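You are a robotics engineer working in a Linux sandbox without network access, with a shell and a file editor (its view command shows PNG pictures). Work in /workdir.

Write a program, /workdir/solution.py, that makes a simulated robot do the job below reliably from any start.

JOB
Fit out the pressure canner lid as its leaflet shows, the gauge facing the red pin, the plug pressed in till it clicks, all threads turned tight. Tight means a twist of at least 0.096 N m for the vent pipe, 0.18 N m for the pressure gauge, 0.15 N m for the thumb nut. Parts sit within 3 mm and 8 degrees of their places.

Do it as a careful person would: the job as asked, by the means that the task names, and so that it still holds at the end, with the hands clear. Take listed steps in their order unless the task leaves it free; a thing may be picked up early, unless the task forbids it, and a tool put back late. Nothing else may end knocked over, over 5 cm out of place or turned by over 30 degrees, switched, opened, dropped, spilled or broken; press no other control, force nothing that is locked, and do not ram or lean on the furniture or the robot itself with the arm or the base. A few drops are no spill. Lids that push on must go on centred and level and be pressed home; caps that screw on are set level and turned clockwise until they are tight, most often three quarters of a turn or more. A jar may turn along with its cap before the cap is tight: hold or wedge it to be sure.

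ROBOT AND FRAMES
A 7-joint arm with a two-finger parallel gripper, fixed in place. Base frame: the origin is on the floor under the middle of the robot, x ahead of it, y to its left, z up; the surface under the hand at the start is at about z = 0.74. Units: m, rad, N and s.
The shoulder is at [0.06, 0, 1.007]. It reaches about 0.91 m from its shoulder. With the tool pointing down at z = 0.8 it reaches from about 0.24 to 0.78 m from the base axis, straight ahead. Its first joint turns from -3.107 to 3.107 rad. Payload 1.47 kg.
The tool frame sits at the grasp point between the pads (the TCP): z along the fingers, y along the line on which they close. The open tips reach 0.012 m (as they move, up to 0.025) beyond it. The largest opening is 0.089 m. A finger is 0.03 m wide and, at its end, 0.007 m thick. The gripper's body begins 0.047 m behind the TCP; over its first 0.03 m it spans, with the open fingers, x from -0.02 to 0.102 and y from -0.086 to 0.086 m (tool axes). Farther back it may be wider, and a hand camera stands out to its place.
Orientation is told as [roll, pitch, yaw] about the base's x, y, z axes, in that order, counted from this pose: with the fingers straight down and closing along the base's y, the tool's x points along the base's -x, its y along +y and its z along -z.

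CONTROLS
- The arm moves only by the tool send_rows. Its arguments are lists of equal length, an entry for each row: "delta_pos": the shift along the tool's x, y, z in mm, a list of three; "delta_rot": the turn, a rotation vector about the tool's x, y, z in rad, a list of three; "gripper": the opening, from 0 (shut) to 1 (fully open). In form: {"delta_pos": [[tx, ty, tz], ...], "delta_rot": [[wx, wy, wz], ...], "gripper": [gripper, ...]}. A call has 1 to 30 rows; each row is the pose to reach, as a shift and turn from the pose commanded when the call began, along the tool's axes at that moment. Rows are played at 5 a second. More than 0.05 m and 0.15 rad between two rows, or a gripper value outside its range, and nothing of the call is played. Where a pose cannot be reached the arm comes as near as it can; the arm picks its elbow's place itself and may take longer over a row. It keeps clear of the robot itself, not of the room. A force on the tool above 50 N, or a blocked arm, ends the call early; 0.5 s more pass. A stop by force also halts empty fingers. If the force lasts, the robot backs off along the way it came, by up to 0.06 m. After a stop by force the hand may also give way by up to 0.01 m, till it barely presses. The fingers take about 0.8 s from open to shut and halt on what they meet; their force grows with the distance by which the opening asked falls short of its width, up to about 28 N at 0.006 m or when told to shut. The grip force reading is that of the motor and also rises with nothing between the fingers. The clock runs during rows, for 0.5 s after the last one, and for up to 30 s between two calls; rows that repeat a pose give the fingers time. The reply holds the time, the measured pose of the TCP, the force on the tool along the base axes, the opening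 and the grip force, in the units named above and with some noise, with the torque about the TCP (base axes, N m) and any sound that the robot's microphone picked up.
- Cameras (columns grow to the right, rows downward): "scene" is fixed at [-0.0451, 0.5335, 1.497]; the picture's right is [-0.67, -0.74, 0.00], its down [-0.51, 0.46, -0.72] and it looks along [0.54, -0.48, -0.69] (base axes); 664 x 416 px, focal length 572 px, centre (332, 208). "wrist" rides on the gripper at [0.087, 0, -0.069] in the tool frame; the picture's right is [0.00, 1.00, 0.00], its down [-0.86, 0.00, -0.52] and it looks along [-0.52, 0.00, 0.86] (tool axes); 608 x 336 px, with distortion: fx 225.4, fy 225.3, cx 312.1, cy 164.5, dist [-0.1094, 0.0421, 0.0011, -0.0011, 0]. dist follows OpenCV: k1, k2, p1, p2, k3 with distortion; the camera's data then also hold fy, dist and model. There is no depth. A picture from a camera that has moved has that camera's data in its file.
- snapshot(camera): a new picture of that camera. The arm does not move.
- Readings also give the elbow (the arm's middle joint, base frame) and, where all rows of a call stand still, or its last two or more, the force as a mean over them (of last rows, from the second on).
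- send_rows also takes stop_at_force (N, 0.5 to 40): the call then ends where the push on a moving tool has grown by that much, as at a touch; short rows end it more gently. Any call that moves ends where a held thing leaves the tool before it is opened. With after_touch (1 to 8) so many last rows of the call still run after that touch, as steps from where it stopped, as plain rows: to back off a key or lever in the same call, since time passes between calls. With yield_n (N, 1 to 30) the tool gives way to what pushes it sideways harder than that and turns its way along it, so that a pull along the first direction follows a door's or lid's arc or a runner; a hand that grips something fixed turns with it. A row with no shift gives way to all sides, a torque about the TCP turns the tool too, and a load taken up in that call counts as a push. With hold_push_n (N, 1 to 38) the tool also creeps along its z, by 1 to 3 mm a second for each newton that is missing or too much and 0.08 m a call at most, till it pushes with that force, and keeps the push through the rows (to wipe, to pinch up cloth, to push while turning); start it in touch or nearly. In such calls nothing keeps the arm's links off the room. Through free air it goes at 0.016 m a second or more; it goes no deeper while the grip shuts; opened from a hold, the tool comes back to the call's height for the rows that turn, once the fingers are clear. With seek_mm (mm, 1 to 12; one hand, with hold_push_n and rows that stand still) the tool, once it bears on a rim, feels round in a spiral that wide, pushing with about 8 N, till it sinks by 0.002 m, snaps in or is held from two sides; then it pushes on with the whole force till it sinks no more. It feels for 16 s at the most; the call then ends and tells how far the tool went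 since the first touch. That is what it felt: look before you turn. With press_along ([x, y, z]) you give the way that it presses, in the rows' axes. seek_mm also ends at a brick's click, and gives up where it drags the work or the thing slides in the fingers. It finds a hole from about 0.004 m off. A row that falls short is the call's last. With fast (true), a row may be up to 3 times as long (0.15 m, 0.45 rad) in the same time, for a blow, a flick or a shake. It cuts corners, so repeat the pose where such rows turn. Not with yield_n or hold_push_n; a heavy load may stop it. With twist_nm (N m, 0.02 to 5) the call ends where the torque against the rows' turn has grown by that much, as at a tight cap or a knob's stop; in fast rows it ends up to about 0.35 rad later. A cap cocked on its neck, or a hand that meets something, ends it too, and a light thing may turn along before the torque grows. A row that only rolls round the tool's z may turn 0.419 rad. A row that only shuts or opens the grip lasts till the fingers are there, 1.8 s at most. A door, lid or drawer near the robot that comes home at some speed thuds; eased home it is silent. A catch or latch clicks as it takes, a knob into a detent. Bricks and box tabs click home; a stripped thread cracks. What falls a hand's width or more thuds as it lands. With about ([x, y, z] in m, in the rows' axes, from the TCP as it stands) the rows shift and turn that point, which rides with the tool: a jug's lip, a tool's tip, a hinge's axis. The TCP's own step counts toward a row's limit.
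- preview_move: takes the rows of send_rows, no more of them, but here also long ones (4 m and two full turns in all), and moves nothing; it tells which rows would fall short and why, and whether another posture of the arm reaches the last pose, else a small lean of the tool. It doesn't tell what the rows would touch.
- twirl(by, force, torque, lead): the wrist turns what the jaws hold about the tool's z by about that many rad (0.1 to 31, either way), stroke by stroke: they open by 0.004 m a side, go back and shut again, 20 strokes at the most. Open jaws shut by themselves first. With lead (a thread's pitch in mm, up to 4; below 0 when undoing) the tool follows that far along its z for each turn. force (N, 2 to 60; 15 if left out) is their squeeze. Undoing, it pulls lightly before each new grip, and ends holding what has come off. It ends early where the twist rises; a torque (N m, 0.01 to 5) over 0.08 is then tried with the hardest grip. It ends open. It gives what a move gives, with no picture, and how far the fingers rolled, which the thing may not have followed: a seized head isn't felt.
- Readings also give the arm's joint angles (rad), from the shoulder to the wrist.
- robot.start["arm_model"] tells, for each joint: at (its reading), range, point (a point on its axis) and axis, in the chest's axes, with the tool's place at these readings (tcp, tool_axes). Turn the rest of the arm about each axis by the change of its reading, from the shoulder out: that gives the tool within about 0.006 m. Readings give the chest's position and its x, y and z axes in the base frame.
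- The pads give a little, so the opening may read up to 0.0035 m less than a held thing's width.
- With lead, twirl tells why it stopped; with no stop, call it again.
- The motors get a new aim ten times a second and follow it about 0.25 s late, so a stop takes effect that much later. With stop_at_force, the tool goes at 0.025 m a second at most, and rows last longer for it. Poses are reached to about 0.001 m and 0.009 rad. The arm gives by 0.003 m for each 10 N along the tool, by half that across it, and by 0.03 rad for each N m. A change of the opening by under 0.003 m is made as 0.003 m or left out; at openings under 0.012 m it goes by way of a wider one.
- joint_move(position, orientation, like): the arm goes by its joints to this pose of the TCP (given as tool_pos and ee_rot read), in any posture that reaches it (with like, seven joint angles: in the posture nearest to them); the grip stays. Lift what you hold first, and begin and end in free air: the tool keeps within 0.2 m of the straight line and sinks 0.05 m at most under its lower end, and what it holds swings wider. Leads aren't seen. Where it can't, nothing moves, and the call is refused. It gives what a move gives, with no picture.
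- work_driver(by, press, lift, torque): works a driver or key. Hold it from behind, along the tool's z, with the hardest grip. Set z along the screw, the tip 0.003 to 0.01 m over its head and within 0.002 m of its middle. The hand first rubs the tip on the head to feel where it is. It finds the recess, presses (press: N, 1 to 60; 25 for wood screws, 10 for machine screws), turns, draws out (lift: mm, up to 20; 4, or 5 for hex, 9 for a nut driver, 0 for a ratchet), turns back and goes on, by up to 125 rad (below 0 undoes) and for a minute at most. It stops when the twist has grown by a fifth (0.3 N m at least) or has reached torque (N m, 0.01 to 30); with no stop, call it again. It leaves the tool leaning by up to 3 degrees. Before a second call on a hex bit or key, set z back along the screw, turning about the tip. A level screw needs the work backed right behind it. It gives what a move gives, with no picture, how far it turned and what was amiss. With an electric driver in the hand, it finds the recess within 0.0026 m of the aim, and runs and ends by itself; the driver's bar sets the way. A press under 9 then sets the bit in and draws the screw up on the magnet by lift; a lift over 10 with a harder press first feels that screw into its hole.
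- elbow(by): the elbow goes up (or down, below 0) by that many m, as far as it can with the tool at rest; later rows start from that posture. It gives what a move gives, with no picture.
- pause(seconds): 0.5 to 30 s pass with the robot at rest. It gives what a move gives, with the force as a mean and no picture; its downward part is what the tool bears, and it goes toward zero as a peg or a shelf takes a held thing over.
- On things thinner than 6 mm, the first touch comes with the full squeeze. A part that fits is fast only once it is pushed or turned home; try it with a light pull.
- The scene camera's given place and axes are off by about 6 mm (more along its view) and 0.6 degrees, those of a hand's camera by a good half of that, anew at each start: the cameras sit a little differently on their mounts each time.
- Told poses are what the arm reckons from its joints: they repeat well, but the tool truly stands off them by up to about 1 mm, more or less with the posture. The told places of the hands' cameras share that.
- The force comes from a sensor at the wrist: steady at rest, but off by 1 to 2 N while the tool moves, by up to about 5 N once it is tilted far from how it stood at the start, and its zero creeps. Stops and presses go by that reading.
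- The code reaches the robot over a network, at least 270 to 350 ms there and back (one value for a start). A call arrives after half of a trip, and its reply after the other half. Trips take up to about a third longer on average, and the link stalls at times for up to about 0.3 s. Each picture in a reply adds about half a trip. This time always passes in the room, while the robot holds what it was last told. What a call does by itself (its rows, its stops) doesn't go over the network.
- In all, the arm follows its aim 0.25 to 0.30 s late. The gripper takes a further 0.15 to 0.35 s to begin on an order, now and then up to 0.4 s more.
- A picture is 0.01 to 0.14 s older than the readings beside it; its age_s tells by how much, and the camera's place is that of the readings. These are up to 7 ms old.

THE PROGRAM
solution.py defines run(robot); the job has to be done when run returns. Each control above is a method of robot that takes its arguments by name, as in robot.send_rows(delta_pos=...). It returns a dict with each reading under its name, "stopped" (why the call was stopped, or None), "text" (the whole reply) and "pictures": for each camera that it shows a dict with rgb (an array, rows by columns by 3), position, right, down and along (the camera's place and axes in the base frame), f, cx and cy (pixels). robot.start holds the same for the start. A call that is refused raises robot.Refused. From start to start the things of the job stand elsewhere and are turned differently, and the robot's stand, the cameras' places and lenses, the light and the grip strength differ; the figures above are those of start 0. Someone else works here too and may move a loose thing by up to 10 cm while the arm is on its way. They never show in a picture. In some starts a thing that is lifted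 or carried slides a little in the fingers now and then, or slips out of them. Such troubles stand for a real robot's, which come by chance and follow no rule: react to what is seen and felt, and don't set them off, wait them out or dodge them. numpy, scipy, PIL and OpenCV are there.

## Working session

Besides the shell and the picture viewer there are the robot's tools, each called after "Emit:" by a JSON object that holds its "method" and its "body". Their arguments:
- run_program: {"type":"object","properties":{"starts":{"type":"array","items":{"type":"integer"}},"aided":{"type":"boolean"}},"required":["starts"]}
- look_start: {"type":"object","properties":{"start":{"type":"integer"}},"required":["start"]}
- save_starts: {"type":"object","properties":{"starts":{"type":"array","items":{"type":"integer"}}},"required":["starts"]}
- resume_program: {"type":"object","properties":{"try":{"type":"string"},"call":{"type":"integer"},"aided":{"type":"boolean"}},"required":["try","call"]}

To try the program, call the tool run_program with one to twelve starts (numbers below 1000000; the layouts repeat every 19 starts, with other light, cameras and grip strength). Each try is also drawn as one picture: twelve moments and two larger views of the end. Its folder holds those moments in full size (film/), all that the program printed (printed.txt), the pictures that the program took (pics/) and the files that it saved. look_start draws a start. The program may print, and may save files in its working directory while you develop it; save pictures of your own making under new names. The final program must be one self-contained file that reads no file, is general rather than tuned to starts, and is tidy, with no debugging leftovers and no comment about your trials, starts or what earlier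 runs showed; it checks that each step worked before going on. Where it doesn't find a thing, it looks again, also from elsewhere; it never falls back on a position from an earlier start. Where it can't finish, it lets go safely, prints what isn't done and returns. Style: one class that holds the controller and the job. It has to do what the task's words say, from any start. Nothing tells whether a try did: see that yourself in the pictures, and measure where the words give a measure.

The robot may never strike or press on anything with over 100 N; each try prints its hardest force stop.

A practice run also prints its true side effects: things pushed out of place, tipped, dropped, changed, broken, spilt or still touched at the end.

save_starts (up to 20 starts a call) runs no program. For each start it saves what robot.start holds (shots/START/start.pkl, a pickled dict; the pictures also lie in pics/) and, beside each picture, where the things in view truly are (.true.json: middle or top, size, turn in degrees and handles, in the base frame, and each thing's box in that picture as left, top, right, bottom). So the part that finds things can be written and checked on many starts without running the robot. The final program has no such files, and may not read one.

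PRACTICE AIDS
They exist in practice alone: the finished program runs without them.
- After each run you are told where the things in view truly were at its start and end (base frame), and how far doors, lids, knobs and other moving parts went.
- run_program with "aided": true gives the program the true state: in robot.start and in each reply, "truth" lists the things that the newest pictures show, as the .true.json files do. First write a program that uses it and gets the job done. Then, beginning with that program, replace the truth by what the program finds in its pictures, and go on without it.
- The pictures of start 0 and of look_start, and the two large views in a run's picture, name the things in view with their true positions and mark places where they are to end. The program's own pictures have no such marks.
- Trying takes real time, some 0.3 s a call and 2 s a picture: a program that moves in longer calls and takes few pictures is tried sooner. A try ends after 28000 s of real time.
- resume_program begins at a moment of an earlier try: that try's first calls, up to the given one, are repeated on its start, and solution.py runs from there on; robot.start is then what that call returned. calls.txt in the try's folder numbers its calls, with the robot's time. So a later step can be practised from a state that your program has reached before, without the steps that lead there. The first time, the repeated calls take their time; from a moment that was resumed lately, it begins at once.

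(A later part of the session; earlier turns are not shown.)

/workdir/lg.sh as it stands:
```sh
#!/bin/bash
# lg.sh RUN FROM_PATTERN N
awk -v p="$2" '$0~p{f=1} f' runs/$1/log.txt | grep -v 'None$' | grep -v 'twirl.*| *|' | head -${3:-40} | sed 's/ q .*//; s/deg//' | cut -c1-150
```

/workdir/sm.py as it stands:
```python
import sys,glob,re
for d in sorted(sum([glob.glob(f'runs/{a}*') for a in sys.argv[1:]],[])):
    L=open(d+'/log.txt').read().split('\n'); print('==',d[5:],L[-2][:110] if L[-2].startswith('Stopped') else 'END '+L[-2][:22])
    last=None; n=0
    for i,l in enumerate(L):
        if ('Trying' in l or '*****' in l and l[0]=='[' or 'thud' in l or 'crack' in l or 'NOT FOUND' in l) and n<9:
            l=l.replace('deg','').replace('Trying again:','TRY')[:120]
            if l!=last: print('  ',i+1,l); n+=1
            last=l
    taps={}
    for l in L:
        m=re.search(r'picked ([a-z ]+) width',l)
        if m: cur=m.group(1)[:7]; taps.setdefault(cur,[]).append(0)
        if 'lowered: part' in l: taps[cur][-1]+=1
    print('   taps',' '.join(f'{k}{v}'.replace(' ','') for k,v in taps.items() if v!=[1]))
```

Emit:
{"method": "run_program", "body": {"starts": [131,132,133,134,135,136,137], "aided": true}}

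```text
start 131: the program ran to its end; ended at 1574 s after 587 calls; force stops 0; side effects: none; picture: runs/032_start131/film.png
truly, at the start (base frame, m): lid handle middle [0.644, 0.233, 0.756], turned -137.0 degrees; lock pin middle [0.461, -0.192, 0.751], turned -76.0 degrees; regulator weight middle [0.48, 0.225, 0.76], turned 116.0 degrees; weight ring middle [0.302, 0.004, 0.744], turned -39.0 degrees; weight ring middle [0.513, 0.137, 0.744], turned -116.0 degrees; gauge washer middle [0.435, 0.144, 0.756], turned -78.0 degrees; thumb nut middle [0.337, 0.134, 0.746], turned 177.0 degrees; safety plug middle [0.312, -0.139, 0.749], turned -1.0 degrees; vent pipe middle [0.487, -0.294, 0.75], turned -114.0 degrees; pressure gauge middle [0.358, -0.282, 0.75], turned 42.0 degrees; short rail middle [0.517, 0.29, 0.762], turned -90.0 degrees; long rail middle [0.38, 0.29, 0.762], turned -90.0 degrees; long rail middle [0.562, 0.335, 0.762], turned -90.0 degrees; washer rest middle [0.435, 0.144, 0.747], turned -78.0 degrees; short rail middle [0.608, 0.29, 0.762], turned -90.0 degrees; long rail middle [0.38, 0.335, 0.762], turned -90.0 degrees
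truly, at the end (base frame, m): lid handle middle [0.481, -0.037, 0.79], turned 90.0 degrees; lock pin middle [0.411, -0.036, 0.786], turned -79.0 degrees; regulator weight middle [0.442, -0.102, 0.82], turned 118.0 degrees; weight ring middle [0.443, -0.101, 0.82], turned -88.0 degrees; weight ring middle [0.442, -0.101, 0.811], turned -163.0 degrees; thumb nut middle [0.481, -0.037, 0.812], turned -74.0 degrees; safety plug middle [0.444, 0.03, 0.787], turned 59.0 degrees; pressure gauge middle [0.547, -0.037, 0.823], turned -90.0 degrees; canner lid leaflet middle [0.724, -0.04, 0.883], turned -90.0 degrees; pressure canner lid middle [0.481, -0.037, 0.776], turned -91.0 degrees; fittings board middle [0.505, -0.24, 0.753], turned -90.0 degrees; washer rest middle [0.435, 0.144, 0.747], turned -78.0 degrees; short rail middle [0.517, 0.29, 0.762], turned -90.0 degrees; short rail middle [0.608, 0.29, 0.762], turned -90.0 degrees; long rail middle [0.38, 0.29, 0.762], turned -90.0 degrees; long rail middle [0.562, 0.335, 0.762], turned -90.0 degrees

start 132: the program ran to its end; ended at 1545 s after 576 calls; force stops 0; side effects: none; picture: runs/032_start132/film.png
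truly, at the start (base frame, m): lid handle middle [0.477, 0.266, 0.756], turned 71.0 degrees; lock pin middle [0.646, -0.254, 0.751], turned -18.0 degrees; regulator weight middle [0.322, 0.187, 0.76], turned 110.0 degrees; weight ring middle [0.542, 0.234, 0.744], turned -7.0 degrees; weight ring middle [0.478, 0.187, 0.744], turned -101.0 degrees; gauge washer middle [0.414, 0.263, 0.756], turned -101.0 degrees; thumb nut middle [0.615, 0.263, 0.746], turned 3.0 degrees; safety plug middle [0.345, -0.158, 0.749], turned 177.0 degrees; vent pipe middle [0.344, -0.23, 0.75], turned 163.0 degrees; pressure gauge middle [0.487, -0.219, 0.768], turned -37.0 degrees; washer rest middle [0.414, 0.263, 0.747], turned -101.0 degrees; long rail middle [0.38, 0.34, 0.762], turned -90.0 degrees; long rail middle [0.38, 0.385, 0.762], turned -90.0 degrees; short rail middle [0.517, 0.34, 0.762], turned -90.0 degrees; long rail middle [0.562, 0.385, 0.762], turned -90.0 degrees; short rail middle [0.608, 0.34, 0.762], turned -90.0 degrees
truly, at the end (base frame, m): lid handle middle [0.487, 0.012, 0.79], turned 90.0 degrees; lock pin middle [0.417, 0.012, 0.786], turned 45.0 degrees; regulator weight middle [0.449, -0.054, 0.82], turned 95.0 degrees; weight ring middle [0.449, -0.054, 0.811], turned -67.0 degrees; weight ring middle [0.45, -0.054, 0.82], turned -130.0 degrees; thumb nut middle [0.487, 0.012, 0.812], turned 157.0 degrees; safety plug middle [0.449, 0.078, 0.787], turned -107.0 degrees; vent pipe middle [0.449, -0.054, 0.801], turned -167.0 degrees; pressure gauge middle [0.553, 0.012, 0.823], turned -89.0 degrees; canner lid leaflet middle [0.717, 0.008, 0.883], turned -91.0 degrees; pressure canner lid middle [0.487, 0.012, 0.776], turned -90.0 degrees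; fittings board middle [0.504, -0.196, 0.753], turned -87.0 degrees; washer rest middle [0.414, 0.263, 0.747], turned -101.0 degrees; short rail middle [0.517, 0.34, 0.762], turned -90.0 degrees; short rail middle [0.608, 0.34, 0.762], turned -90.0 degrees; long rail middle [0.38, 0.34, 0.762], turned -90.0 degrees

start 133: the program ran to its end; ended at 1685 s after 635 calls; force stops 0; side effects: none; picture: runs/032_start133/film.png
truly, at the start (base frame, m): lid handle middle [0.329, 0.197, 0.756], turned -102.0 degrees; lock pin middle [0.296, -0.23, 0.751], turned -100.0 degrees; regulator weight middle [0.576, 0.197, 0.76], turned -35.0 degrees; weight ring middle [0.502, 0.216, 0.744], turned 10.0 degrees; weight ring middle [0.656, 0.266, 0.744], turned 141.0 degrees; gauge washer middle [0.387, 0.179, 0.756], turned -93.0 degrees; thumb nut middle [0.361, 0.275, 0.746], turned -141.0 degrees; safety plug middle [0.426, -0.135, 0.749], turned -38.0 degrees; vent pipe middle [0.471, -0.161, 0.756], turned -34.0 degrees; pressure gauge middle [0.628, -0.246, 0.75], turned -14.0 degrees; long rail middle [0.38, 0.34, 0.762], turned -90.0 degrees; long rail middle [0.38, 0.385, 0.762], turned -90.0 degrees; short rail middle [0.517, 0.34, 0.762], turned -90.0 degrees; long rail middle [0.562, 0.385, 0.762], turned -90.0 degrees; washer rest middle [0.387, 0.179, 0.747], turned -93.0 degrees; short rail middle [0.608, 0.34, 0.762], turned -90.0 degrees
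truly, at the end (base frame, m): lid handle middle [0.487, 0.011, 0.79], turned -90.0 degrees; lock pin middle [0.418, 0.011, 0.786], turned -10.0 degrees; regulator weight middle [0.45, -0.055, 0.82], turned -78.0 degrees; weight ring middle [0.449, -0.055, 0.82], turned -4.0 degrees; weight ring middle [0.45, -0.055, 0.811], turned 114.0 degrees; thumb nut middle [0.487, 0.011, 0.812], turned -54.0 degrees; safety plug middle [0.449, 0.077, 0.787], turned -174.0 degrees; vent pipe middle [0.45, -0.055, 0.801], turned 57.0 degrees; pressure gauge middle [0.553, 0.011, 0.823], turned -88.0 degrees; canner lid leaflet middle [0.724, 0.01, 0.883], turned -90.0 degrees; pressure canner lid middle [0.487, 0.011, 0.776], turned -90.0 degrees; fittings board middle [0.505, -0.197, 0.753], turned -89.0 degrees; washer rest middle [0.387, 0.179, 0.747], turned -93.0 degrees; short rail middle [0.517, 0.34, 0.762], turned -90.0 degrees; short rail middle [0.608, 0.34, 0.762], turned -90.0 degrees; long rail middle [0.38, 0.34, 0.762], turned -90.0 degrees

start 134: the program ran to its end; ended at 1863 s after 721 calls; force stops 0; side effects: none; picture: runs/032_start134/film.png
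truly, at the start (base frame, m): lid handle middle [0.236, 0.555, 0.756], turned -117.0 degrees; lock pin middle [0.738, 0.315, 0.751], turned 21.0 degrees; regulator weight middle [0.407, 0.242, 0.76], turned 135.0 degrees; weight ring middle [0.41, 0.61, 0.744], turned 174.0 degrees; weight ring middle [0.254, 0.396, 0.744], turned -136.0 degrees; gauge washer middle [0.349, 0.575, 0.756], turned -50.0 degrees; thumb nut middle [0.288, 0.338, 0.746], turned 116.0 degrees; safety plug middle [0.518, 0.187, 0.749], turned -98.0 degrees; vent pipe middle [0.62, 0.331, 0.755], turned -19.0 degrees; pressure gauge middle [0.586, 0.165, 0.757], turned -115.0 degrees; pressure canner lid middle [0.477, 0.421, 0.776], turned -45.0 degrees; fittings board middle [0.628, 0.289, 0.753], turned -47.0 degrees
truly, at the end (base frame, m): lid handle middle [0.479, 0.422, 0.79], turned 135.0 degrees; lock pin middle [0.43, 0.372, 0.786], turned -115.0 degrees; regulator weight middle [0.499, 0.348, 0.82], turned 119.0 degrees; weight ring middle [0.5, 0.349, 0.811], turned 112.0 degrees; weight ring middle [0.499, 0.347, 0.82], turned -150.0 degrees; thumb nut middle [0.48, 0.422, 0.812], turned -114.0 degrees; safety plug middle [0.406, 0.441, 0.787], turned 161.0 degrees; vent pipe middle [0.499, 0.348, 0.801], turned 79.0 degrees; pressure gauge middle [0.526, 0.468, 0.823], turned -44.0 degrees; canner lid leaflet middle [0.618, 0.609, 0.883], turned -46.0 degrees; pressure canner lid middle [0.48, 0.422, 0.776], turned -45.0 degrees; fittings board middle [0.629, 0.289, 0.753], turned -47.0 degrees; washer rest middle [0.349, 0.575, 0.747], turned -50.0 degrees; short rail middle [0.266, 0.677, 0.762], turned -45.0 degrees; short rail middle [0.331, 0.741, 0.762], turned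 -45.0 degrees; long rail middle [0.17, 0.58, 0.762], turned -45.0 degrees

start 135: the program ran to its end; ended at 1456 s after 542 calls; force stops 0; side effects: none; picture: runs/032_start135/film.png
truly, at the start (base frame, m): lid handle middle [0.222, 0.49, 0.756], turned -109.0 degrees; lock pin middle [0.553, 0.097, 0.751], turned 123.0 degrees; regulator weight middle [0.45, 0.672, 0.76], turned 180.0 degrees; weight ring middle [0.371, 0.599, 0.744], turned 46.0 degrees; weight ring middle [0.441, 0.564, 0.744], turned 101.0 degrees; gauge washer middle [0.327, 0.476, 0.756], turned -58.0 degrees; thumb nut middle [0.229, 0.406, 0.746], turned -168.0 degrees; safety plug middle [0.634, 0.284, 0.749], turned 106.0 degrees; vent pipe middle [0.362, 0.286, 0.75], turned 34.0 degrees; pressure gauge middle [0.579, 0.199, 0.768], turned 103.0 degrees; long rail middle [0.173, 0.576, 0.762], turned -45.0 degrees; long rail middle [0.205, 0.544, 0.762], turned -45.0 degrees
truly, at the end (base frame, m): lid handle middle [0.514, 0.385, 0.79], turned 133.0 degrees; lock pin middle [0.464, 0.336, 0.786], turned 167.0 degrees; regulator weight middle [0.534, 0.312, 0.82], turned 122.0 degrees; weight ring middle [0.534, 0.313, 0.811], turned 46.0 degrees; weight ring middle [0.534, 0.312, 0.82], turned 83.0 degrees; thumb nut middle [0.514, 0.385, 0.812], turned 5.0 degrees; safety plug middle [0.44, 0.405, 0.787], turned 105.0 degrees; vent pipe middle [0.533, 0.312, 0.801], turned 102.0 degrees; pressure gauge middle [0.56, 0.432, 0.823], turned -43.0 degrees; canner lid leaflet middle [0.681, 0.547, 0.883], turned -45.0 degrees; pressure canner lid middle [0.514, 0.385, 0.776], turned -45.0 degrees; fittings board middle [0.676, 0.254, 0.753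], turned -46.0 degrees; washer rest middle [0.327, 0.476, 0.747], turned -58.0 degrees

start 136: the program ran to its end; ended at 1473 s after 553 calls; force stops 0; side effects: none; picture: runs/032_start136/film.png
truly, at the start (base frame, m): lid handle middle [0.252, 0.54, 0.756], turned -29.0 degrees; lock pin middle [0.237, 0.316, 0.751], turned 105.0 degrees; regulator weight middle [0.21, 0.608, 0.76], turned -157.0 degrees; weight ring middle [0.343, 0.718, 0.744], turned -152.0 degrees; weight ring middle [0.333, 0.624, 0.744], turned -115.0 degrees; gauge washer middle [0.179, 0.464, 0.756], turned -43.0 degrees; thumb nut middle [0.271, 0.596, 0.746], turned 124.0 degrees; safety plug middle [0.275, 0.291, 0.749], turned 90.0 degrees; vent pipe middle [0.544, 0.183, 0.75], turned 128.0 degrees; pressure gauge middle [0.51, 0.245, 0.768], turned 26.0 degrees; long rail middle [0.099, 0.58, 0.762], turned -45.0 degrees; washer rest middle [0.179, 0.464, 0.747], turned -43.0 degrees; long rail middle [0.067, 0.612, 0.762], turned -45.0 degrees
truly, at the end (base frame, m): lid handle middle [0.406, 0.423, 0.79], turned -45.0 degrees; lock pin middle [0.356, 0.373, 0.786], turned 106.0 degrees; regulator weight middle [0.425, 0.349, 0.82], turned -169.0 degrees; weight ring middle [0.425, 0.349, 0.82], turned 179.0 degrees; weight ring middle [0.426, 0.349, 0.811], turned -102.0 degrees; thumb nut middle [0.406, 0.422, 0.812], turned -95.0 degrees; safety plug middle [0.333, 0.442, 0.787], turned 119.0 degrees; vent pipe middle [0.426, 0.349, 0.801], turned -102.0 degrees; pressure gauge middle [0.453, 0.469, 0.823], turned -44.0 degrees; canner lid leaflet middle [0.587, 0.568, 0.883], turned -46.0 degrees; pressure canner lid middle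 [0.406, 0.422, 0.776], turned -45.0 degrees; fittings board middle [0.517, 0.274, 0.753], turned -47.0 degrees; washer rest middle [0.179, 0.464, 0.747], turned -43.0 degrees; short rail middle [0.196, 0.677, 0.762], turned -45.0 degrees; short rail middle [0.26, 0.741, 0.762], turned -45.0 degrees; long rail middle [0.099, 0.58, 0.762], turned -45.0 degrees

start 137: the program ran to its end; ended at 2035 s after 805 calls; force stops 0; side effects: none; picture: runs/032_start137/film.png
truly, at the start (base frame, m): lid handle middle [0.502, 0.192, 0.756], turned -131.0 degrees; lock pin middle [0.668, -0.232, 0.751], turned 26.0 degrees; regulator weight middle [0.345, 0.283, 0.76], turned -4.0 degrees; weight ring middle [0.293, 0.188, 0.744], turned -150.0 degrees; weight ring middle [0.594, 0.229, 0.744], turned 165.0 degrees; gauge washer middle [0.38, 0.213, 0.756], turned -123.0 degrees; thumb nut middle [0.533, 0.301, 0.746], turned -158.0 degrees; safety plug middle [0.487, -0.25, 0.749], turned 158.0 degrees; vent pipe middle [0.542, -0.24, 0.75], turned 66.0 degrees; pressure gauge middle [0.514, -0.185, 0.768], turned -165.0 degrees; fittings board middle [0.505, -0.19, 0.753], turned -90.0 degrees; pressure canner lid middle [0.485, 0.01, 0.776], turned -90.0 degrees; canner lid leaflet middle [0.724, 0.01, 0.883], turned -90.0 degrees
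truly, at the end (base frame, m): lid handle middle [0.483, 0.011, 0.79], turned -90.0 degrees; lock pin middle [0.413, 0.011, 0.786], turned 101.0 degrees; regulator weight middle [0.445, -0.055, 0.82], turned -5.0 degrees; weight ring middle [0.445, -0.056, 0.82], turned 165.0 degrees; weight ring middle [0.445, -0.056, 0.811], turned 100.0 degrees; thumb nut middle [0.483, 0.011, 0.812], turned 7.0 degrees; safety plug middle [0.445, 0.077, 0.787], turned 173.0 degrees; vent pipe middle [0.445, -0.055, 0.801], turned -117.0 degrees; pressure gauge middle [0.549, 0.011, 0.823], turned -89.0 degrees; canner lid leaflet middle [0.724, 0.01, 0.883], turned -90.0 degrees; pressure canner lid middle [0.483, 0.011, 0.776], turned -90.0 degrees; fittings board middle [0.505, -0.19, 0.753], turned -90.0 degrees; washer rest middle [0.38, 0.213, 0.747], turned -123.0 degrees; short rail middle [0.517, 0.34, 0.762], turned -90.0 degrees; short rail middle [0.608, 0.34, 0.762], turned -90.0 degrees; long rail middle [0.38, 0.34, 0.762], turned -90.0 degrees
```

```bash
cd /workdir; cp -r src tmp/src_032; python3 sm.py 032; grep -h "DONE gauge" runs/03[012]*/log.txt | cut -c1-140
```

```text
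== 032_start131 END [586 t=1571 p96] DONE 
   taps nut[2] ventpi[1,6] gauge[1,2]
== 032_start132 END [575 t=1543 p89] DONE 
   taps nut[6] pin[3] ventpi[2] washer[3] gauge[1,2]
== 032_start133 END [634 t=1683 p101] DONE
   taps nut[2] plug[1,1,5] ventpi[2] washer[3] gauge[1,2]
== 032_start134 END [720 t=1861 p125] DONE
   30 TRY the plug slipped out of the fingers.
   65 TRY the pin slipped out of the fingers.
   taps handle[3] nut[2] plug[0,1,1,1] pin[0,1,1] ventpi[2] gauge[1,1,2]
== 032_start135 END [541 t=1454 p88] DONE 
   taps nut[2] ventpi[2] gauge[1,6]
== 032_start136 END [552 t=1470 p89] DONE 
   taps nut[2] ventpi[2] regulat[5] gauge[1,2]
== 032_start137 END [804 t=2032 p140] DONE
   9 [83 t=156 p22] search nut 0.06 3 match 0.06 NOT FOUND
   73 TRY the first ring slipped out of the fingers.
   117 TRY the gauge doesn't come to lie well.
   129 TRY the gauge slipped out of the fingers.
   taps nut[2] ventpi[4] firstr[0,1] gauge[1,1,1,1,1,1,1,1,1,2]
[583 t=1489 p89] DONE gauge at 66.0 0.0 83.2 tilt 0 err -0.9 1.6 0.5 0deg yaw -179.6 true yaw -179
[571 t=1534 p92] DONE gauge at 66.0 -0.0 83.7 tilt 0 err 0.8 -0.8 0.9 0deg yaw 179.9 true yaw -179
[730 t=1928 p123] DONE gauge at 66.0 0.0 83.3 tilt 0 err 0.8 0.3 0.3 0deg yaw -179.5 true yaw -178
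[651 t=1660 p117] DONE gauge at 66.0 0.0 83.2 tilt 0 err 1.3 0.1 0.4 0deg yaw -178.9 true yaw -179
[539 t=1472 p88] DONE gauge at 66.0 0.0 83.7 tilt 0 err 0.6 -1.3 0.6 0deg yaw 179.8 true yaw 180
[570 t=1443 p93] DONE gauge at 66.0 0.0 83.2 tilt 0 err -1.5 -0.0 0.5 0deg yaw -179.5 true yaw -179
[733 t=1840 p109] DONE gauge at 66.0 0.0 83.7 tilt 0 err 1.3 -1.5 0.7 0deg yaw -178.7 true yaw -178
[586 t=1571 p96] DONE gauge at 66.0 0.0 84.0 tilt 0 err -1.0 -0.1 0.6 0deg yaw -178.9 true yaw -179
[575 t=1543 p89] DONE gauge at 66.0 0.0 83.5 tilt 0 err 1.4 -0.8 0.5 0deg yaw 179.8 true yaw -179
[634 t=1683 p101] DONE gauge at 66.0 0.0 84.1 tilt 0 err 1.4 0.3 0.9 0deg yaw -179.0 true yaw -178
[720 t=1861 p125] DONE gauge at 65.9 0.1 83.5 tilt 0 err 1.4 0.1 0.7 0deg yaw -179.6 true yaw -179
[541 t=1454 p88] DONE gauge at 66.0 0.0 83.8 tilt 0 err 1.0 0.9 1.0 0deg yaw -178.1 true yaw -178
[552 t=1470 p89] DONE gauge at 66.0 -0.0 83.2 tilt 0 err 0.3 -0.1 0.2 0deg yaw -179.5 true yaw -179
[804 t=2032 p140] DONE gauge at 66.0 -0.0 83.8 tilt 0 err -0.2 0.1 0.9 0deg yaw -179.5 true yaw -179
```

View /workdir/runs/032_start135/film.png

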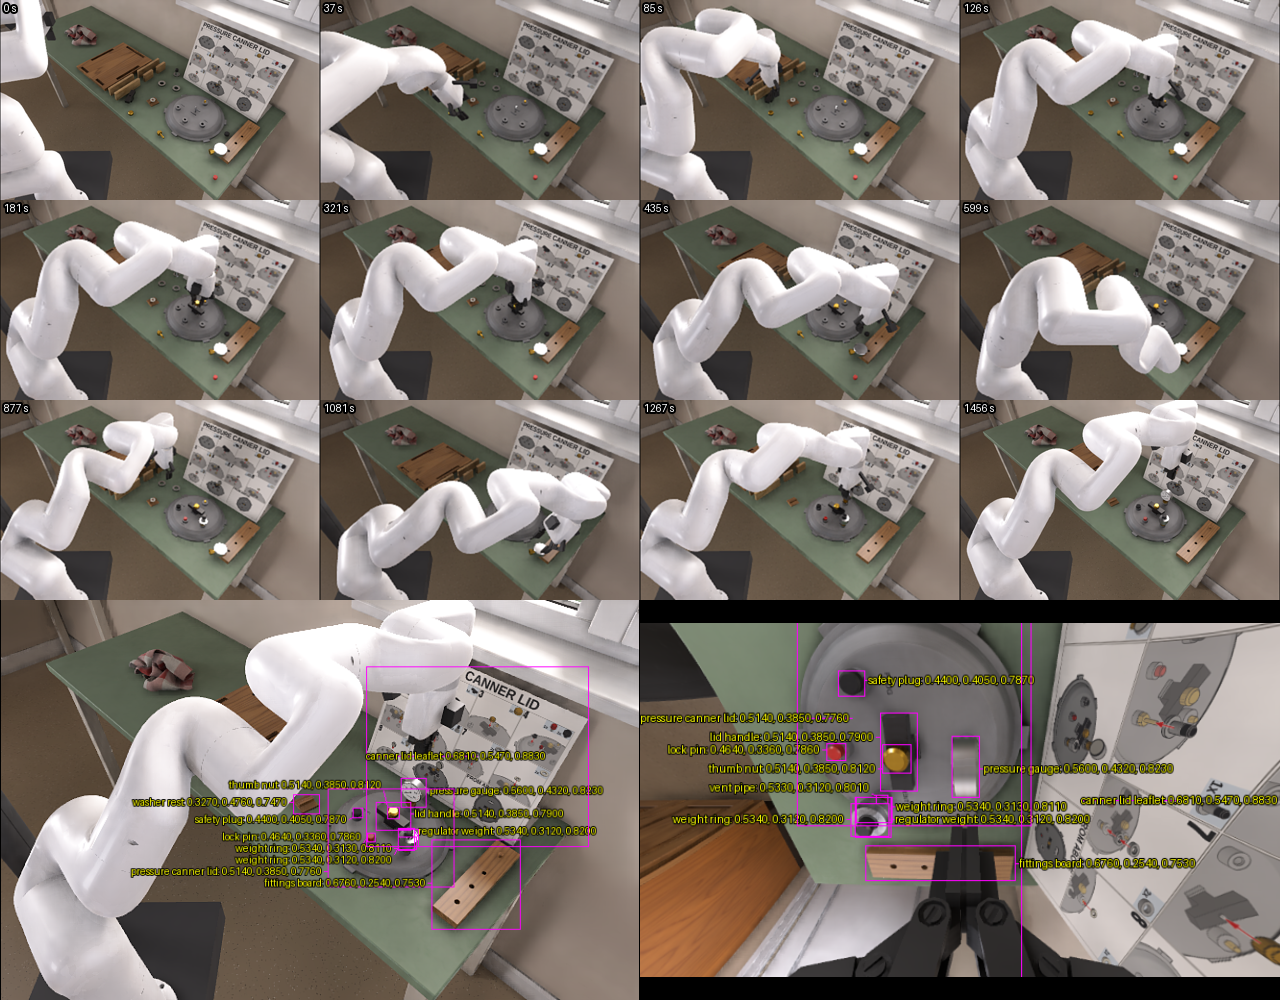

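```bash
cd /workdir && ./lg.sh 032_start137 "DONE washer" 62
```

```text
[451 t=1145 p84] DONE washer  yaw -60.3 
[461 t=1163 p87] search gauge 0.06 3 match 0.38 at 28.7 -194.9 27.8 tilt 90 err -0.2 0.2 -0.2 0
[461 t=1163 p87] plan gauge 90>90 15.1s cost 1.01 way (8, 0) at -0.0 -0.0 -4.5 pick 0 c0.28 place 0 c0.00
[469 t=1204 p88] picked gauge width 51.2 match 0.46
[473 t=1212 p88]    lowered: part at -162.4 -167.3 10.2 F 0.3 -0.6 -0.3 
[485 t=1234 p91] search gauge 0.06 3 match 0.35 at -150.8 -135.0 9.9 tilt 90 err -0.8 0.6 -0.1 0
[485 t=1234 p91] plan gauge 90>90 2.0s cost 0.63 way (8, 0) at 0.0 -0.0 -6.0 pick 0 c0.00 place 0 c0.00
[493 t=1263 p92] picked gauge width 51.2 match 0.54
[497 t=1272 p92]    lowered: part at -161.9 -167.1 10.4 F 0.7 -0.6 0.0 
[509 t=1290 p95] search gauge 0.06 3 match 0.43 at -150.3 -134.9 10.1 tilt 90 err -0.3 0.7 0.1 0
[509 t=1290 p95] plan gauge 90>90 1.7s cost 0.63 way (8, 0) at 0.0 -0.0 -6.0 pick 0 c0.00 place 0 c0.00
[517 t=1319 p96] picked gauge width 51.2 match 0.50
[521 t=1328 p96]    lowered: part at -161.2 -167.2 9.9 F -0.1 -0.1 0.6 
[533 t=1346 p99] search gauge 0.06 3 match 0.43 at -150.0 -134.8 9.7 tilt 90 err -1.1 -0.3 -0.2 0
[533 t=1346 p99] plan gauge 90>90 1.8s cost 0.63 way (8, 0) at 0.0 -0.0 -6.0 pick 0 c0.00 place 0 c0.00
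[541 t=1376 p100] picked gauge width 51.2 match 0.50
[545 t=1384 p100]    lowered: part at -161.9 -167.0 9.9 F 0.4 -0.5 0.5 
[557 t=1403 p103] search gauge 0.06 3 match 0.48 at -150.2 -134.6 10.0 tilt 90 err -0.2 -0.0 0.0 0
[557 t=1403 p103] plan gauge 90>90 1.7s cost 0.63 way (8, 0) at 0.0 -0.0 -6.0 pick 0 c0.00 place 0 c0.00
[565 t=1434 p104] picked gauge width 51.2 match 0.51
[569 t=1442 p104]    lowered: part at -162.0 -167.4 10.6 F 0.0 -0.6 0.8 
[581 t=1460 p107] search gauge 0.06 3 match 0.43 at -150.5 -134.8 9.8 tilt 90 err -0.5 -0.2 -0.2 0
[581 t=1460 p107] plan gauge 90>90 1.6s cost 0.63 way (8, 0) at 0.0 -0.0 -6.0 pick 0 c0.00 place 0 c0.00
[589 t=1490 p108] picked gauge width 51.2 match 0.51
[593 t=1498 p108]    lowered: part at -161.7 -167.6 9.8 F 0.4 -0.4 0.3 
Trying again: the gauge doesn't come to lie well.
[607 t=1521 p111] search gauge 0.06 3 match 0.47 at -150.1 -135.6 9.9 tilt 90 err -0.1 -0.0 -0.1 0
[607 t=1521 p111] plan gauge 90>90 1.7s cost 0.63 way (8, 0) at 0.0 -0.0 -6.0 pick 0 c0.00 place 0 c0.00
[615 t=1550 p112] picked gauge width 51.2 match 0.51
[619 t=1558 p112]    lowered: part at -162.0 -167.4 10.7 F 0.5 -0.3 -0.2 
[631 t=1578 p115] search gauge 0.06 3 match 0.46 at -150.9 -135.2 9.7 tilt 90 err -0.9 0.4 -0.3 0
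[631 t=1578 p115] plan gauge 90>90 1.7s cost 0.63 way (8, 0) at 0.0 -0.0 -6.0 pick 0 c0.00 place 0 c0.00
[639 t=1607 p116] picked gauge width 51.2 match 0.51
[643 t=1616 p116]    lowered: part at -162.5 -167.3 9.9 F 0.5 -0.3 -0.2 
[655 t=1634 p119] search gauge 0.06 3 match 0.44 at -150.8 -134.9 10.0 tilt 90 err -0.8 -0.3 0.0 0
[655 t=1634 p119] plan gauge 90>90 1.6s cost 0.63 way (8, 0) at 0.0 -0.0 -6.0 pick 0 c0.00 place 0 c0.00
   [663] t=1664 send_rows z 57.6 w 40.4 F 0.2 -0.4 -0.2 M [0.08, 0.0, 0.01] | stopped in row 4: the held thing left the tool; the commande |  
Trying again: the gauge slipped out of the fingers.
[675 t=1683 p123] search gauge 0.16 3 match 0.37 at -150.7 -142.0 9.2 tilt 91 err -0.6 0.6 -0.8 1
[684 t=1702 p126] search gauge 0.06 3 match 0.39 at -150.8 -142.1 9.9 tilt 90 err -0.8 0.5 -0.1 0
[684 t=1702 p126] plan gauge 90>0 3.8s cost 4.57 way (7, 50) at -12.0 -0.0 -8.0 pick 50 c1.81 place -40 c0.00
[684 t=1702 p126] plan gauge 90>90 1.7s cost 0.63 way (8, 0) at 0.0 -0.0 -6.0 pick 0 c0.00 place 0 c0.00
[693 t=1730 p127] picked gauge width 52.0 match 0.31
[698 t=1742 p127]    lowered: part at -150.0 -180.4 0.7 F 0.5 -0.5 -0.5 
[711 t=1766 p130] search gauge 0.06 3 match 0.26 at -150.4 -179.3 34.4 tilt 0 err -0.3 0.2 -0.1 0
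   print 0.0410
[717 t=1780 p132] plan gauge 0>0 0.3s cost 0.22 way (1, 0) at 0.0 0.0 -6.0 pick 0 c0.00 place 0 c0.00
[725 t=1796 p133] picked gauge width 20.0 match 0.29
[728 t=1801 p134] hold gauge shift 0.0 0.1 0.0 at 66.4 -0.8 103.4 tilt 0 err -0.1 -0.5 -0.6 1
[732 t=1810 p134]    lowered: part at 65.7 0.5 53.2 F 0.5 -0.8 0.3 aim 2: 0.10
[733 t=1811 p134]    lowered: part at 65.7 0.5 53.2 F 0.6 -0.9 0.4 
[735 t=1815 p134]    engages True 1 F 1.4 -0.7 -5.6
[741 t=1824 p135]    lid 1 match 0.50 -1.0 0.9 0.0 0.07
   [782] t=1994 send_rows z 111.6 w 20.0 F -2.2 -0.9 -0.2 M [-0.07, 0.12, -0.29] | stopped in row 26: the torque grew by the amount asked; the  |  
[784 t=1998 p135] wound (25.132741228718345, 0.27) True yaw -179.2
   print 0.0317
[803 t=2031 p140]    lowered short by 4.4
[804 t=2032 p140] probe gauge 0.4
[804 t=2032 p140] DONE gauge at 66.0 -0.0 83.8 tilt 0 err -0.2 0.1 0.9 0 yaw -179.5 true yaw -179
```

```bash
cd /workdir && for r in 032_start135:"DONE washer" 032_start132:"DONE handle" 031_start130:"DONE nut" 032_start131:"DONE pin"; do echo "== $r"; ./lg.sh ${r%%:*} "${r#*:}" 60 | grep -v plan | awk '/twirl|wound|DONE vent/{exit} {print}' | cut -c1-130; done
```

```text
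== 032_start135:DONE washer
[384 t=1044 p71] DONE washer  yaw -60.1 
[395 t=1064 p74] search gauge 0.06 3 match 0.38 at -86.6 -176.9 28.0 tilt 90 err 0.5 0.6 0.0 0
[403 t=1091 p75] picked gauge width 52.1 match 0.43
[408 t=1104 p75]    lowered: part at -149.7 -179.6 1.2 F 0.3 -0.4 -0.1 
[421 t=1127 p78] search gauge 0.06 3 match 0.30 at -148.7 -179.7 34.2 tilt 0 err 0.9 1.5 -0.3 0
   print 0.0354
[435 t=1159 p81] picked gauge width 20.1 match 0.34
[438 t=1164 p82] hold gauge shift -0.0 -0.1 0.0 at 66.1 -0.3 103.3 tilt 0 err -1.1 1.4 0.3 0
[445 t=1180 p82]    lowered: part at 65.9 -0.8 55.4 F -0.2 -0.7 0.4 aim 5: 1.28
[446 t=1182 p82]    lowered: part at 65.9 -0.8 55.4 F -0.1 -0.5 0.4 
[450 t=1189 p82]    engages False 3 F -0.2 -0.7 -1.0
[458 t=1206 p82]    lowered: part at 67.3 -2.0 55.9 F -0.1 -0.4 0.2 aim 5: 0.69
[459 t=1208 p82]    lowered: part at 67.4 -1.9 55.9 F -0.1 -0.5 0.4 
[463 t=1215 p82]    engages False 3 F -0.1 -0.7 -0.8
[468 t=1224 p82]    lowered: part at 64.9 1.9 54.4 F -0.3 -0.4 0.0 aim 2: 0.22
[469 t=1226 p82]    lowered: part at 64.9 2.0 54.4 F -0.4 0.3 0.7 
[471 t=1230 p82]    engages True 1 F 0.1 0.4 -4.5
[477 t=1239 p83]    lid 1 match 0.61 -0.1 0.7 0.0 0.11
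   [518] t=1411 send_rows z 112.1 w 20.1 F 1.1 0.4 0.8 M [0.16, 0.21, -0.02] | stopped in row 25: the torque grew by the amount as
== 032_start132:DONE handle
[74 t=148 p19] DONE handle at -0.5 0.3 50.4 tilt 0 err 1.8 -0.0 0.4 0 yaw 0.0 
[85 t=170 p22] search nut 0.06 3 match 0.49 at 129.8 253.4 6.4 tilt 0 err 1.3 -0.0 -0.1 0
[91 t=183 p23]    lowered short by 0.9
[93 t=187 p23] picked nut width 23.6 match 0.53
[97 t=193 p24] hold nut shift -0.0 0.0 -0.0 at 0.3 -0.3 91.7 tilt 0 err 0.6 -0.6 -0.4 0
[104 t=209 p24]    lowered: part at -0.1 -0.3 73.3 F -1.0 0.0 0.3 aim 5: 0.11
[105 t=211 p24]    lowered: part at 0.2 -0.4 71.6 F -0.5 -0.3 0.7 
[109 t=218 p24]    engages False 3 F -0.2 -0.4 0.2
[115 t=230 p24]    lowered: part at 2.5 0.2 72.2 F -0.3 -0.5 0.7 aim 3: 0.14
[116 t=231 p24]    lowered: part at 2.5 0.2 72.2 F -0.4 -0.6 0.8 
[120 t=238 p24]    engages False 3 F -0.3 -0.5 0.4
[127 t=252 p24]    lowered: part at -1.9 0.4 71.4 F -0.1 -0.7 0.8 aim 4: 0.23
[128 t=254 p24]    lowered: part at -1.9 0.4 71.4 F -0.1 -0.4 0.8 
[130 t=258 p24]    engages True 1 F 0.3 -0.5 -2.3
[136 t=269 p25]    lid 1 match 0.60 -0.8 0.2 0.0 -0.16
== 031_start130:DONE nut
[134 t=409 p27] DONE nut at 0.2 0.2 73.3 tilt 0 err 0.3 -0.4 1.1 0 yaw 53.8 
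[143 t=425 p30] search plug 0.06 3 match 0.68 at 29.4 -261.8 10.8 tilt 180 err -0.1 -0.3 1.2 0
[152 t=452 p31] picked plug width 8.8 match 0.62
[157 t=466 p31]    lowered: part at -92.8 189.2 13.3 F -0.4 0.2 -0.1 
[169 t=485 p34] search plug 0.06 3 match 0.58 at -88.1 181.3 10.4 tilt 90 err 0.9 -0.5 0.3 0
[177 t=520 p35] picked plug width 18.9 match 0.69
[181 t=530 p35]    lowered: part at -47.1 187.5 3.8 F 0.0 -0.4 0.2 
[193 t=548 p38] search plug 0.06 3 match 0.63 at -45.0 180.4 9.4 tilt 55 err 1.1 -0.6 1.3 0
[201 t=576 p39] picked plug width 18.9 match 0.80
[205 t=583 p40] hold plug shift 0.1 0.1 0.1 at -37.5 65.6 69.1 tilt 0 err 0.4 -0.7 1.0 1
[205 t=583 p40]    lid 1 match 0.68 0.7 -0.8 0.0 -0.08
[212 t=599 p40]    lowered: part at -38.1 66.2 45.2 F -0.5 0.1 -0.6 aim 5: 0.73
[218 t=610 p40]    lowered: part at -37.4 65.6 46.2 F -0.5 -0.1 -0.6 aim 3: 0.13
[226 t=627 p40]    lowered: part at -37.9 65.8 45.6 F -0.8 0.0 -0.5 aim 5: 0.31
[232 t=638 p40]    lowered: part at -38.7 66.7 39.9 F -0.6 -0.1 0.9 aim 2: 0.11
   [233] t=641 send_rows z 76.3 w 19.5 F -2.0 -3.4 9.2 M [-0.06, -0.06, 0.02] |  |  
   [234] t=644 send_rows z 76.8 w 19.5 F 0.0 0.5 0.6 M [0.01, 0.0, 0.01] |  |  
[243 t=663 p41]    lowered short by 1.0
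   [244] t=666 send_rows z 81.5 w 0.0 F -2.5 -3.2 11.2 M [-0.15, 0.0, 0.02] |  |  
   [245] t=668 send_rows z 80.4 w 0.0 F -5.0 -4.8 17.4 M [-0.22, 0.08, 0.02] |  | snap 
   [246] t=671 send_rows z 80.7 w 0.0 F -0.3 0.3 0.3 M [-0.05, -0.04, 0.01] |  |  
[254 t=683 p43] inspect plug 2 0.2 best 0.66 at -38.0 66.1 46.7 tilt 0 err 1.0 -0.6 -0.0 0
[254 t=683 p43] DONE plug at -38.0 66.1 46.7 tilt 0 err 1.0 -0.6 -0.0 0 yaw -30.1 
[264 t=698 p46] search pin 0.06 3 match 0.38 at 211.1 -235.0 11.2 tilt 180 err 0.9 -0.7 0.4 0
[273 t=727 p47] picked pin width 7.2 match 0.57
   [275] REFUSED joint_move it found no way there; nothing moved
[280 t=744 p47]    lowered: part at -156.1 -219.1 10.0 F -0.4 0.4 0.7 
[293 t=766 p50] search pin 0.06 3 match 0.57 at -151.5 -210.5 7.9 tilt 90 err 0.4 -0.8 1.2 0
[302 t=787 p51] picked pin width 14.7 match 0.62
[306 t=794 p52] hold pin shift -0.0 -0.0 -0.0 at -70.4 -0.3 71.2 tilt 0 err 0.8 -1.6 0.4 1
[306 t=794 p52]    lid 1 match 0.36 0.4 1.7 0.0 0.66
[311 t=805 p52]    lowered: part at -69.6 -0.1 44.9 F -0.3 -0.1 0.0 aim 3: 0.23
[316 t=814 p52]    lowered: part at -69.3 -0.9 44.8 F -0.3 -0.1 0.4 aim 2: 0.08
[324 t=831 p52]    lowered: part at -70.1 -0.1 44.4 F -0.1 -0.5 0.8 aim 5: 0.75
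[331 t=845 p52]    lowered: part at -69.4 0.3 45.4 F -0.5 0.1 0.6 aim 4: 0.28
[338 t=860 p52]    lowered: part at -70.5 0.1 44.7 F -0.7 0.1 0.1 aim 4: 0.12
[343 t=869 p52]    lowered: part at -70.7 -0.9 42.0 F -0.1 -0.1 0.3 aim 2: 0.22
[353 t=885 p54]    lid 2 match 0.58 -0.5 -1.3 -0.2 -0.56
[353 t=885 p54] inspect pin 2 0.2 best 0.67 at -70.4 0.3 46.2 tilt 0 err 0.2 -1.0 0.2 0
[353 t=885 p54] DONE pin at -70.4 0.3 46.2 tilt 0 err 0.2 -1.0 0.2 0 yaw -106.0 
[362 t=900 p57] search vent pipe 0.06 3 match 0.47 at -37.7 -267.4 10.5 tilt 90 err 0.2 -0.6 0.5 0
[370 t=922 p58] picked vent pipe width 6.7 match 0.51
[374 t=930 p59] hold vent pipe shift -0.0 -0.0 -0.0 at -36.8 -64.7 81.0 tilt 0 err -0.2 1.7 0.2 5
[377 t=936 p59]    lowered: part at -37.8 -65.8 46.2 F -0.2 0.1 0.2 aim 1: 0.22
== 032_start131:DONE pin
[208 t=576 p41] DONE pin at -70.2 -0.1 46.2 tilt 0 err -1.3 0.7 -0.4 0 yaw -90.2 
[217 t=594 p44] search vent pipe 0.06 3 match 0.38 at 5.1 -254.5 10.7 tilt 90 err -0.7 1.2 0.1 0
[225 t=625 p45] picked vent pipe width 22.1 match 0.58
[230 t=639 p45]    lowered: part at -133.9 170.8 10.8 F -0.1 0.1 -0.1 
[242 t=658 p48] search vent pipe 0.06 3 match 0.48 at -135.5 151.5 10.7 tilt 90 err -1.2 1.3 0.1 0
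[250 t=682 p49] picked vent pipe width 6.8 match 0.57
   [252] REFUSED joint_move it found no way there; nothing moved
[256 t=693 p50] hold vent pipe shift 0.0 -0.0 0.0 at -38.1 -65.3 79.8 tilt 0 err -0.3 -0.6 -1.6 0
[256 t=693 p50]    lid 1 match 0.41 1.0 1.0 0.0 0.48
[260 t=702 p50]    lowered: part at -38.2 -66.4 45.1 F -0.2 1.1 -0.9 aim 2: 0.21
[261 t=704 p50]    lowered: part at -38.2 -66.5 45.1 F -0.5 1.6 -0.5 
[265 t=711 p50]    engages False 3 F -0.4 1.6 -1.1
[269 t=718 p50]    lowered: part at -36.0 -65.2 46.1 F -0.6 1.7 -0.1 aim 1: 0.27
[270 t=720 p50]    lowered: part at -36.3 -65.4 46.0 F -0.7 1.7 -0.6 
[274 t=727 p50]    engages False 3 F -0.5 1.7 -1.1
[282 t=744 p50]    lowered: part at -39.9 -66.9 44.7 F -0.5 1.7 -0.1 aim 5: 0.31
[283 t=746 p50]    lowered: part at -39.9 -66.9 44.7 F -0.4 1.8 -0.4 
[285 t=750 p50]    engages True 1 F -0.1 1.5 -5.5
[292 t=762 p51]    lid 1 match 0.43 -1.4 0.2 0.0 -1.10
```

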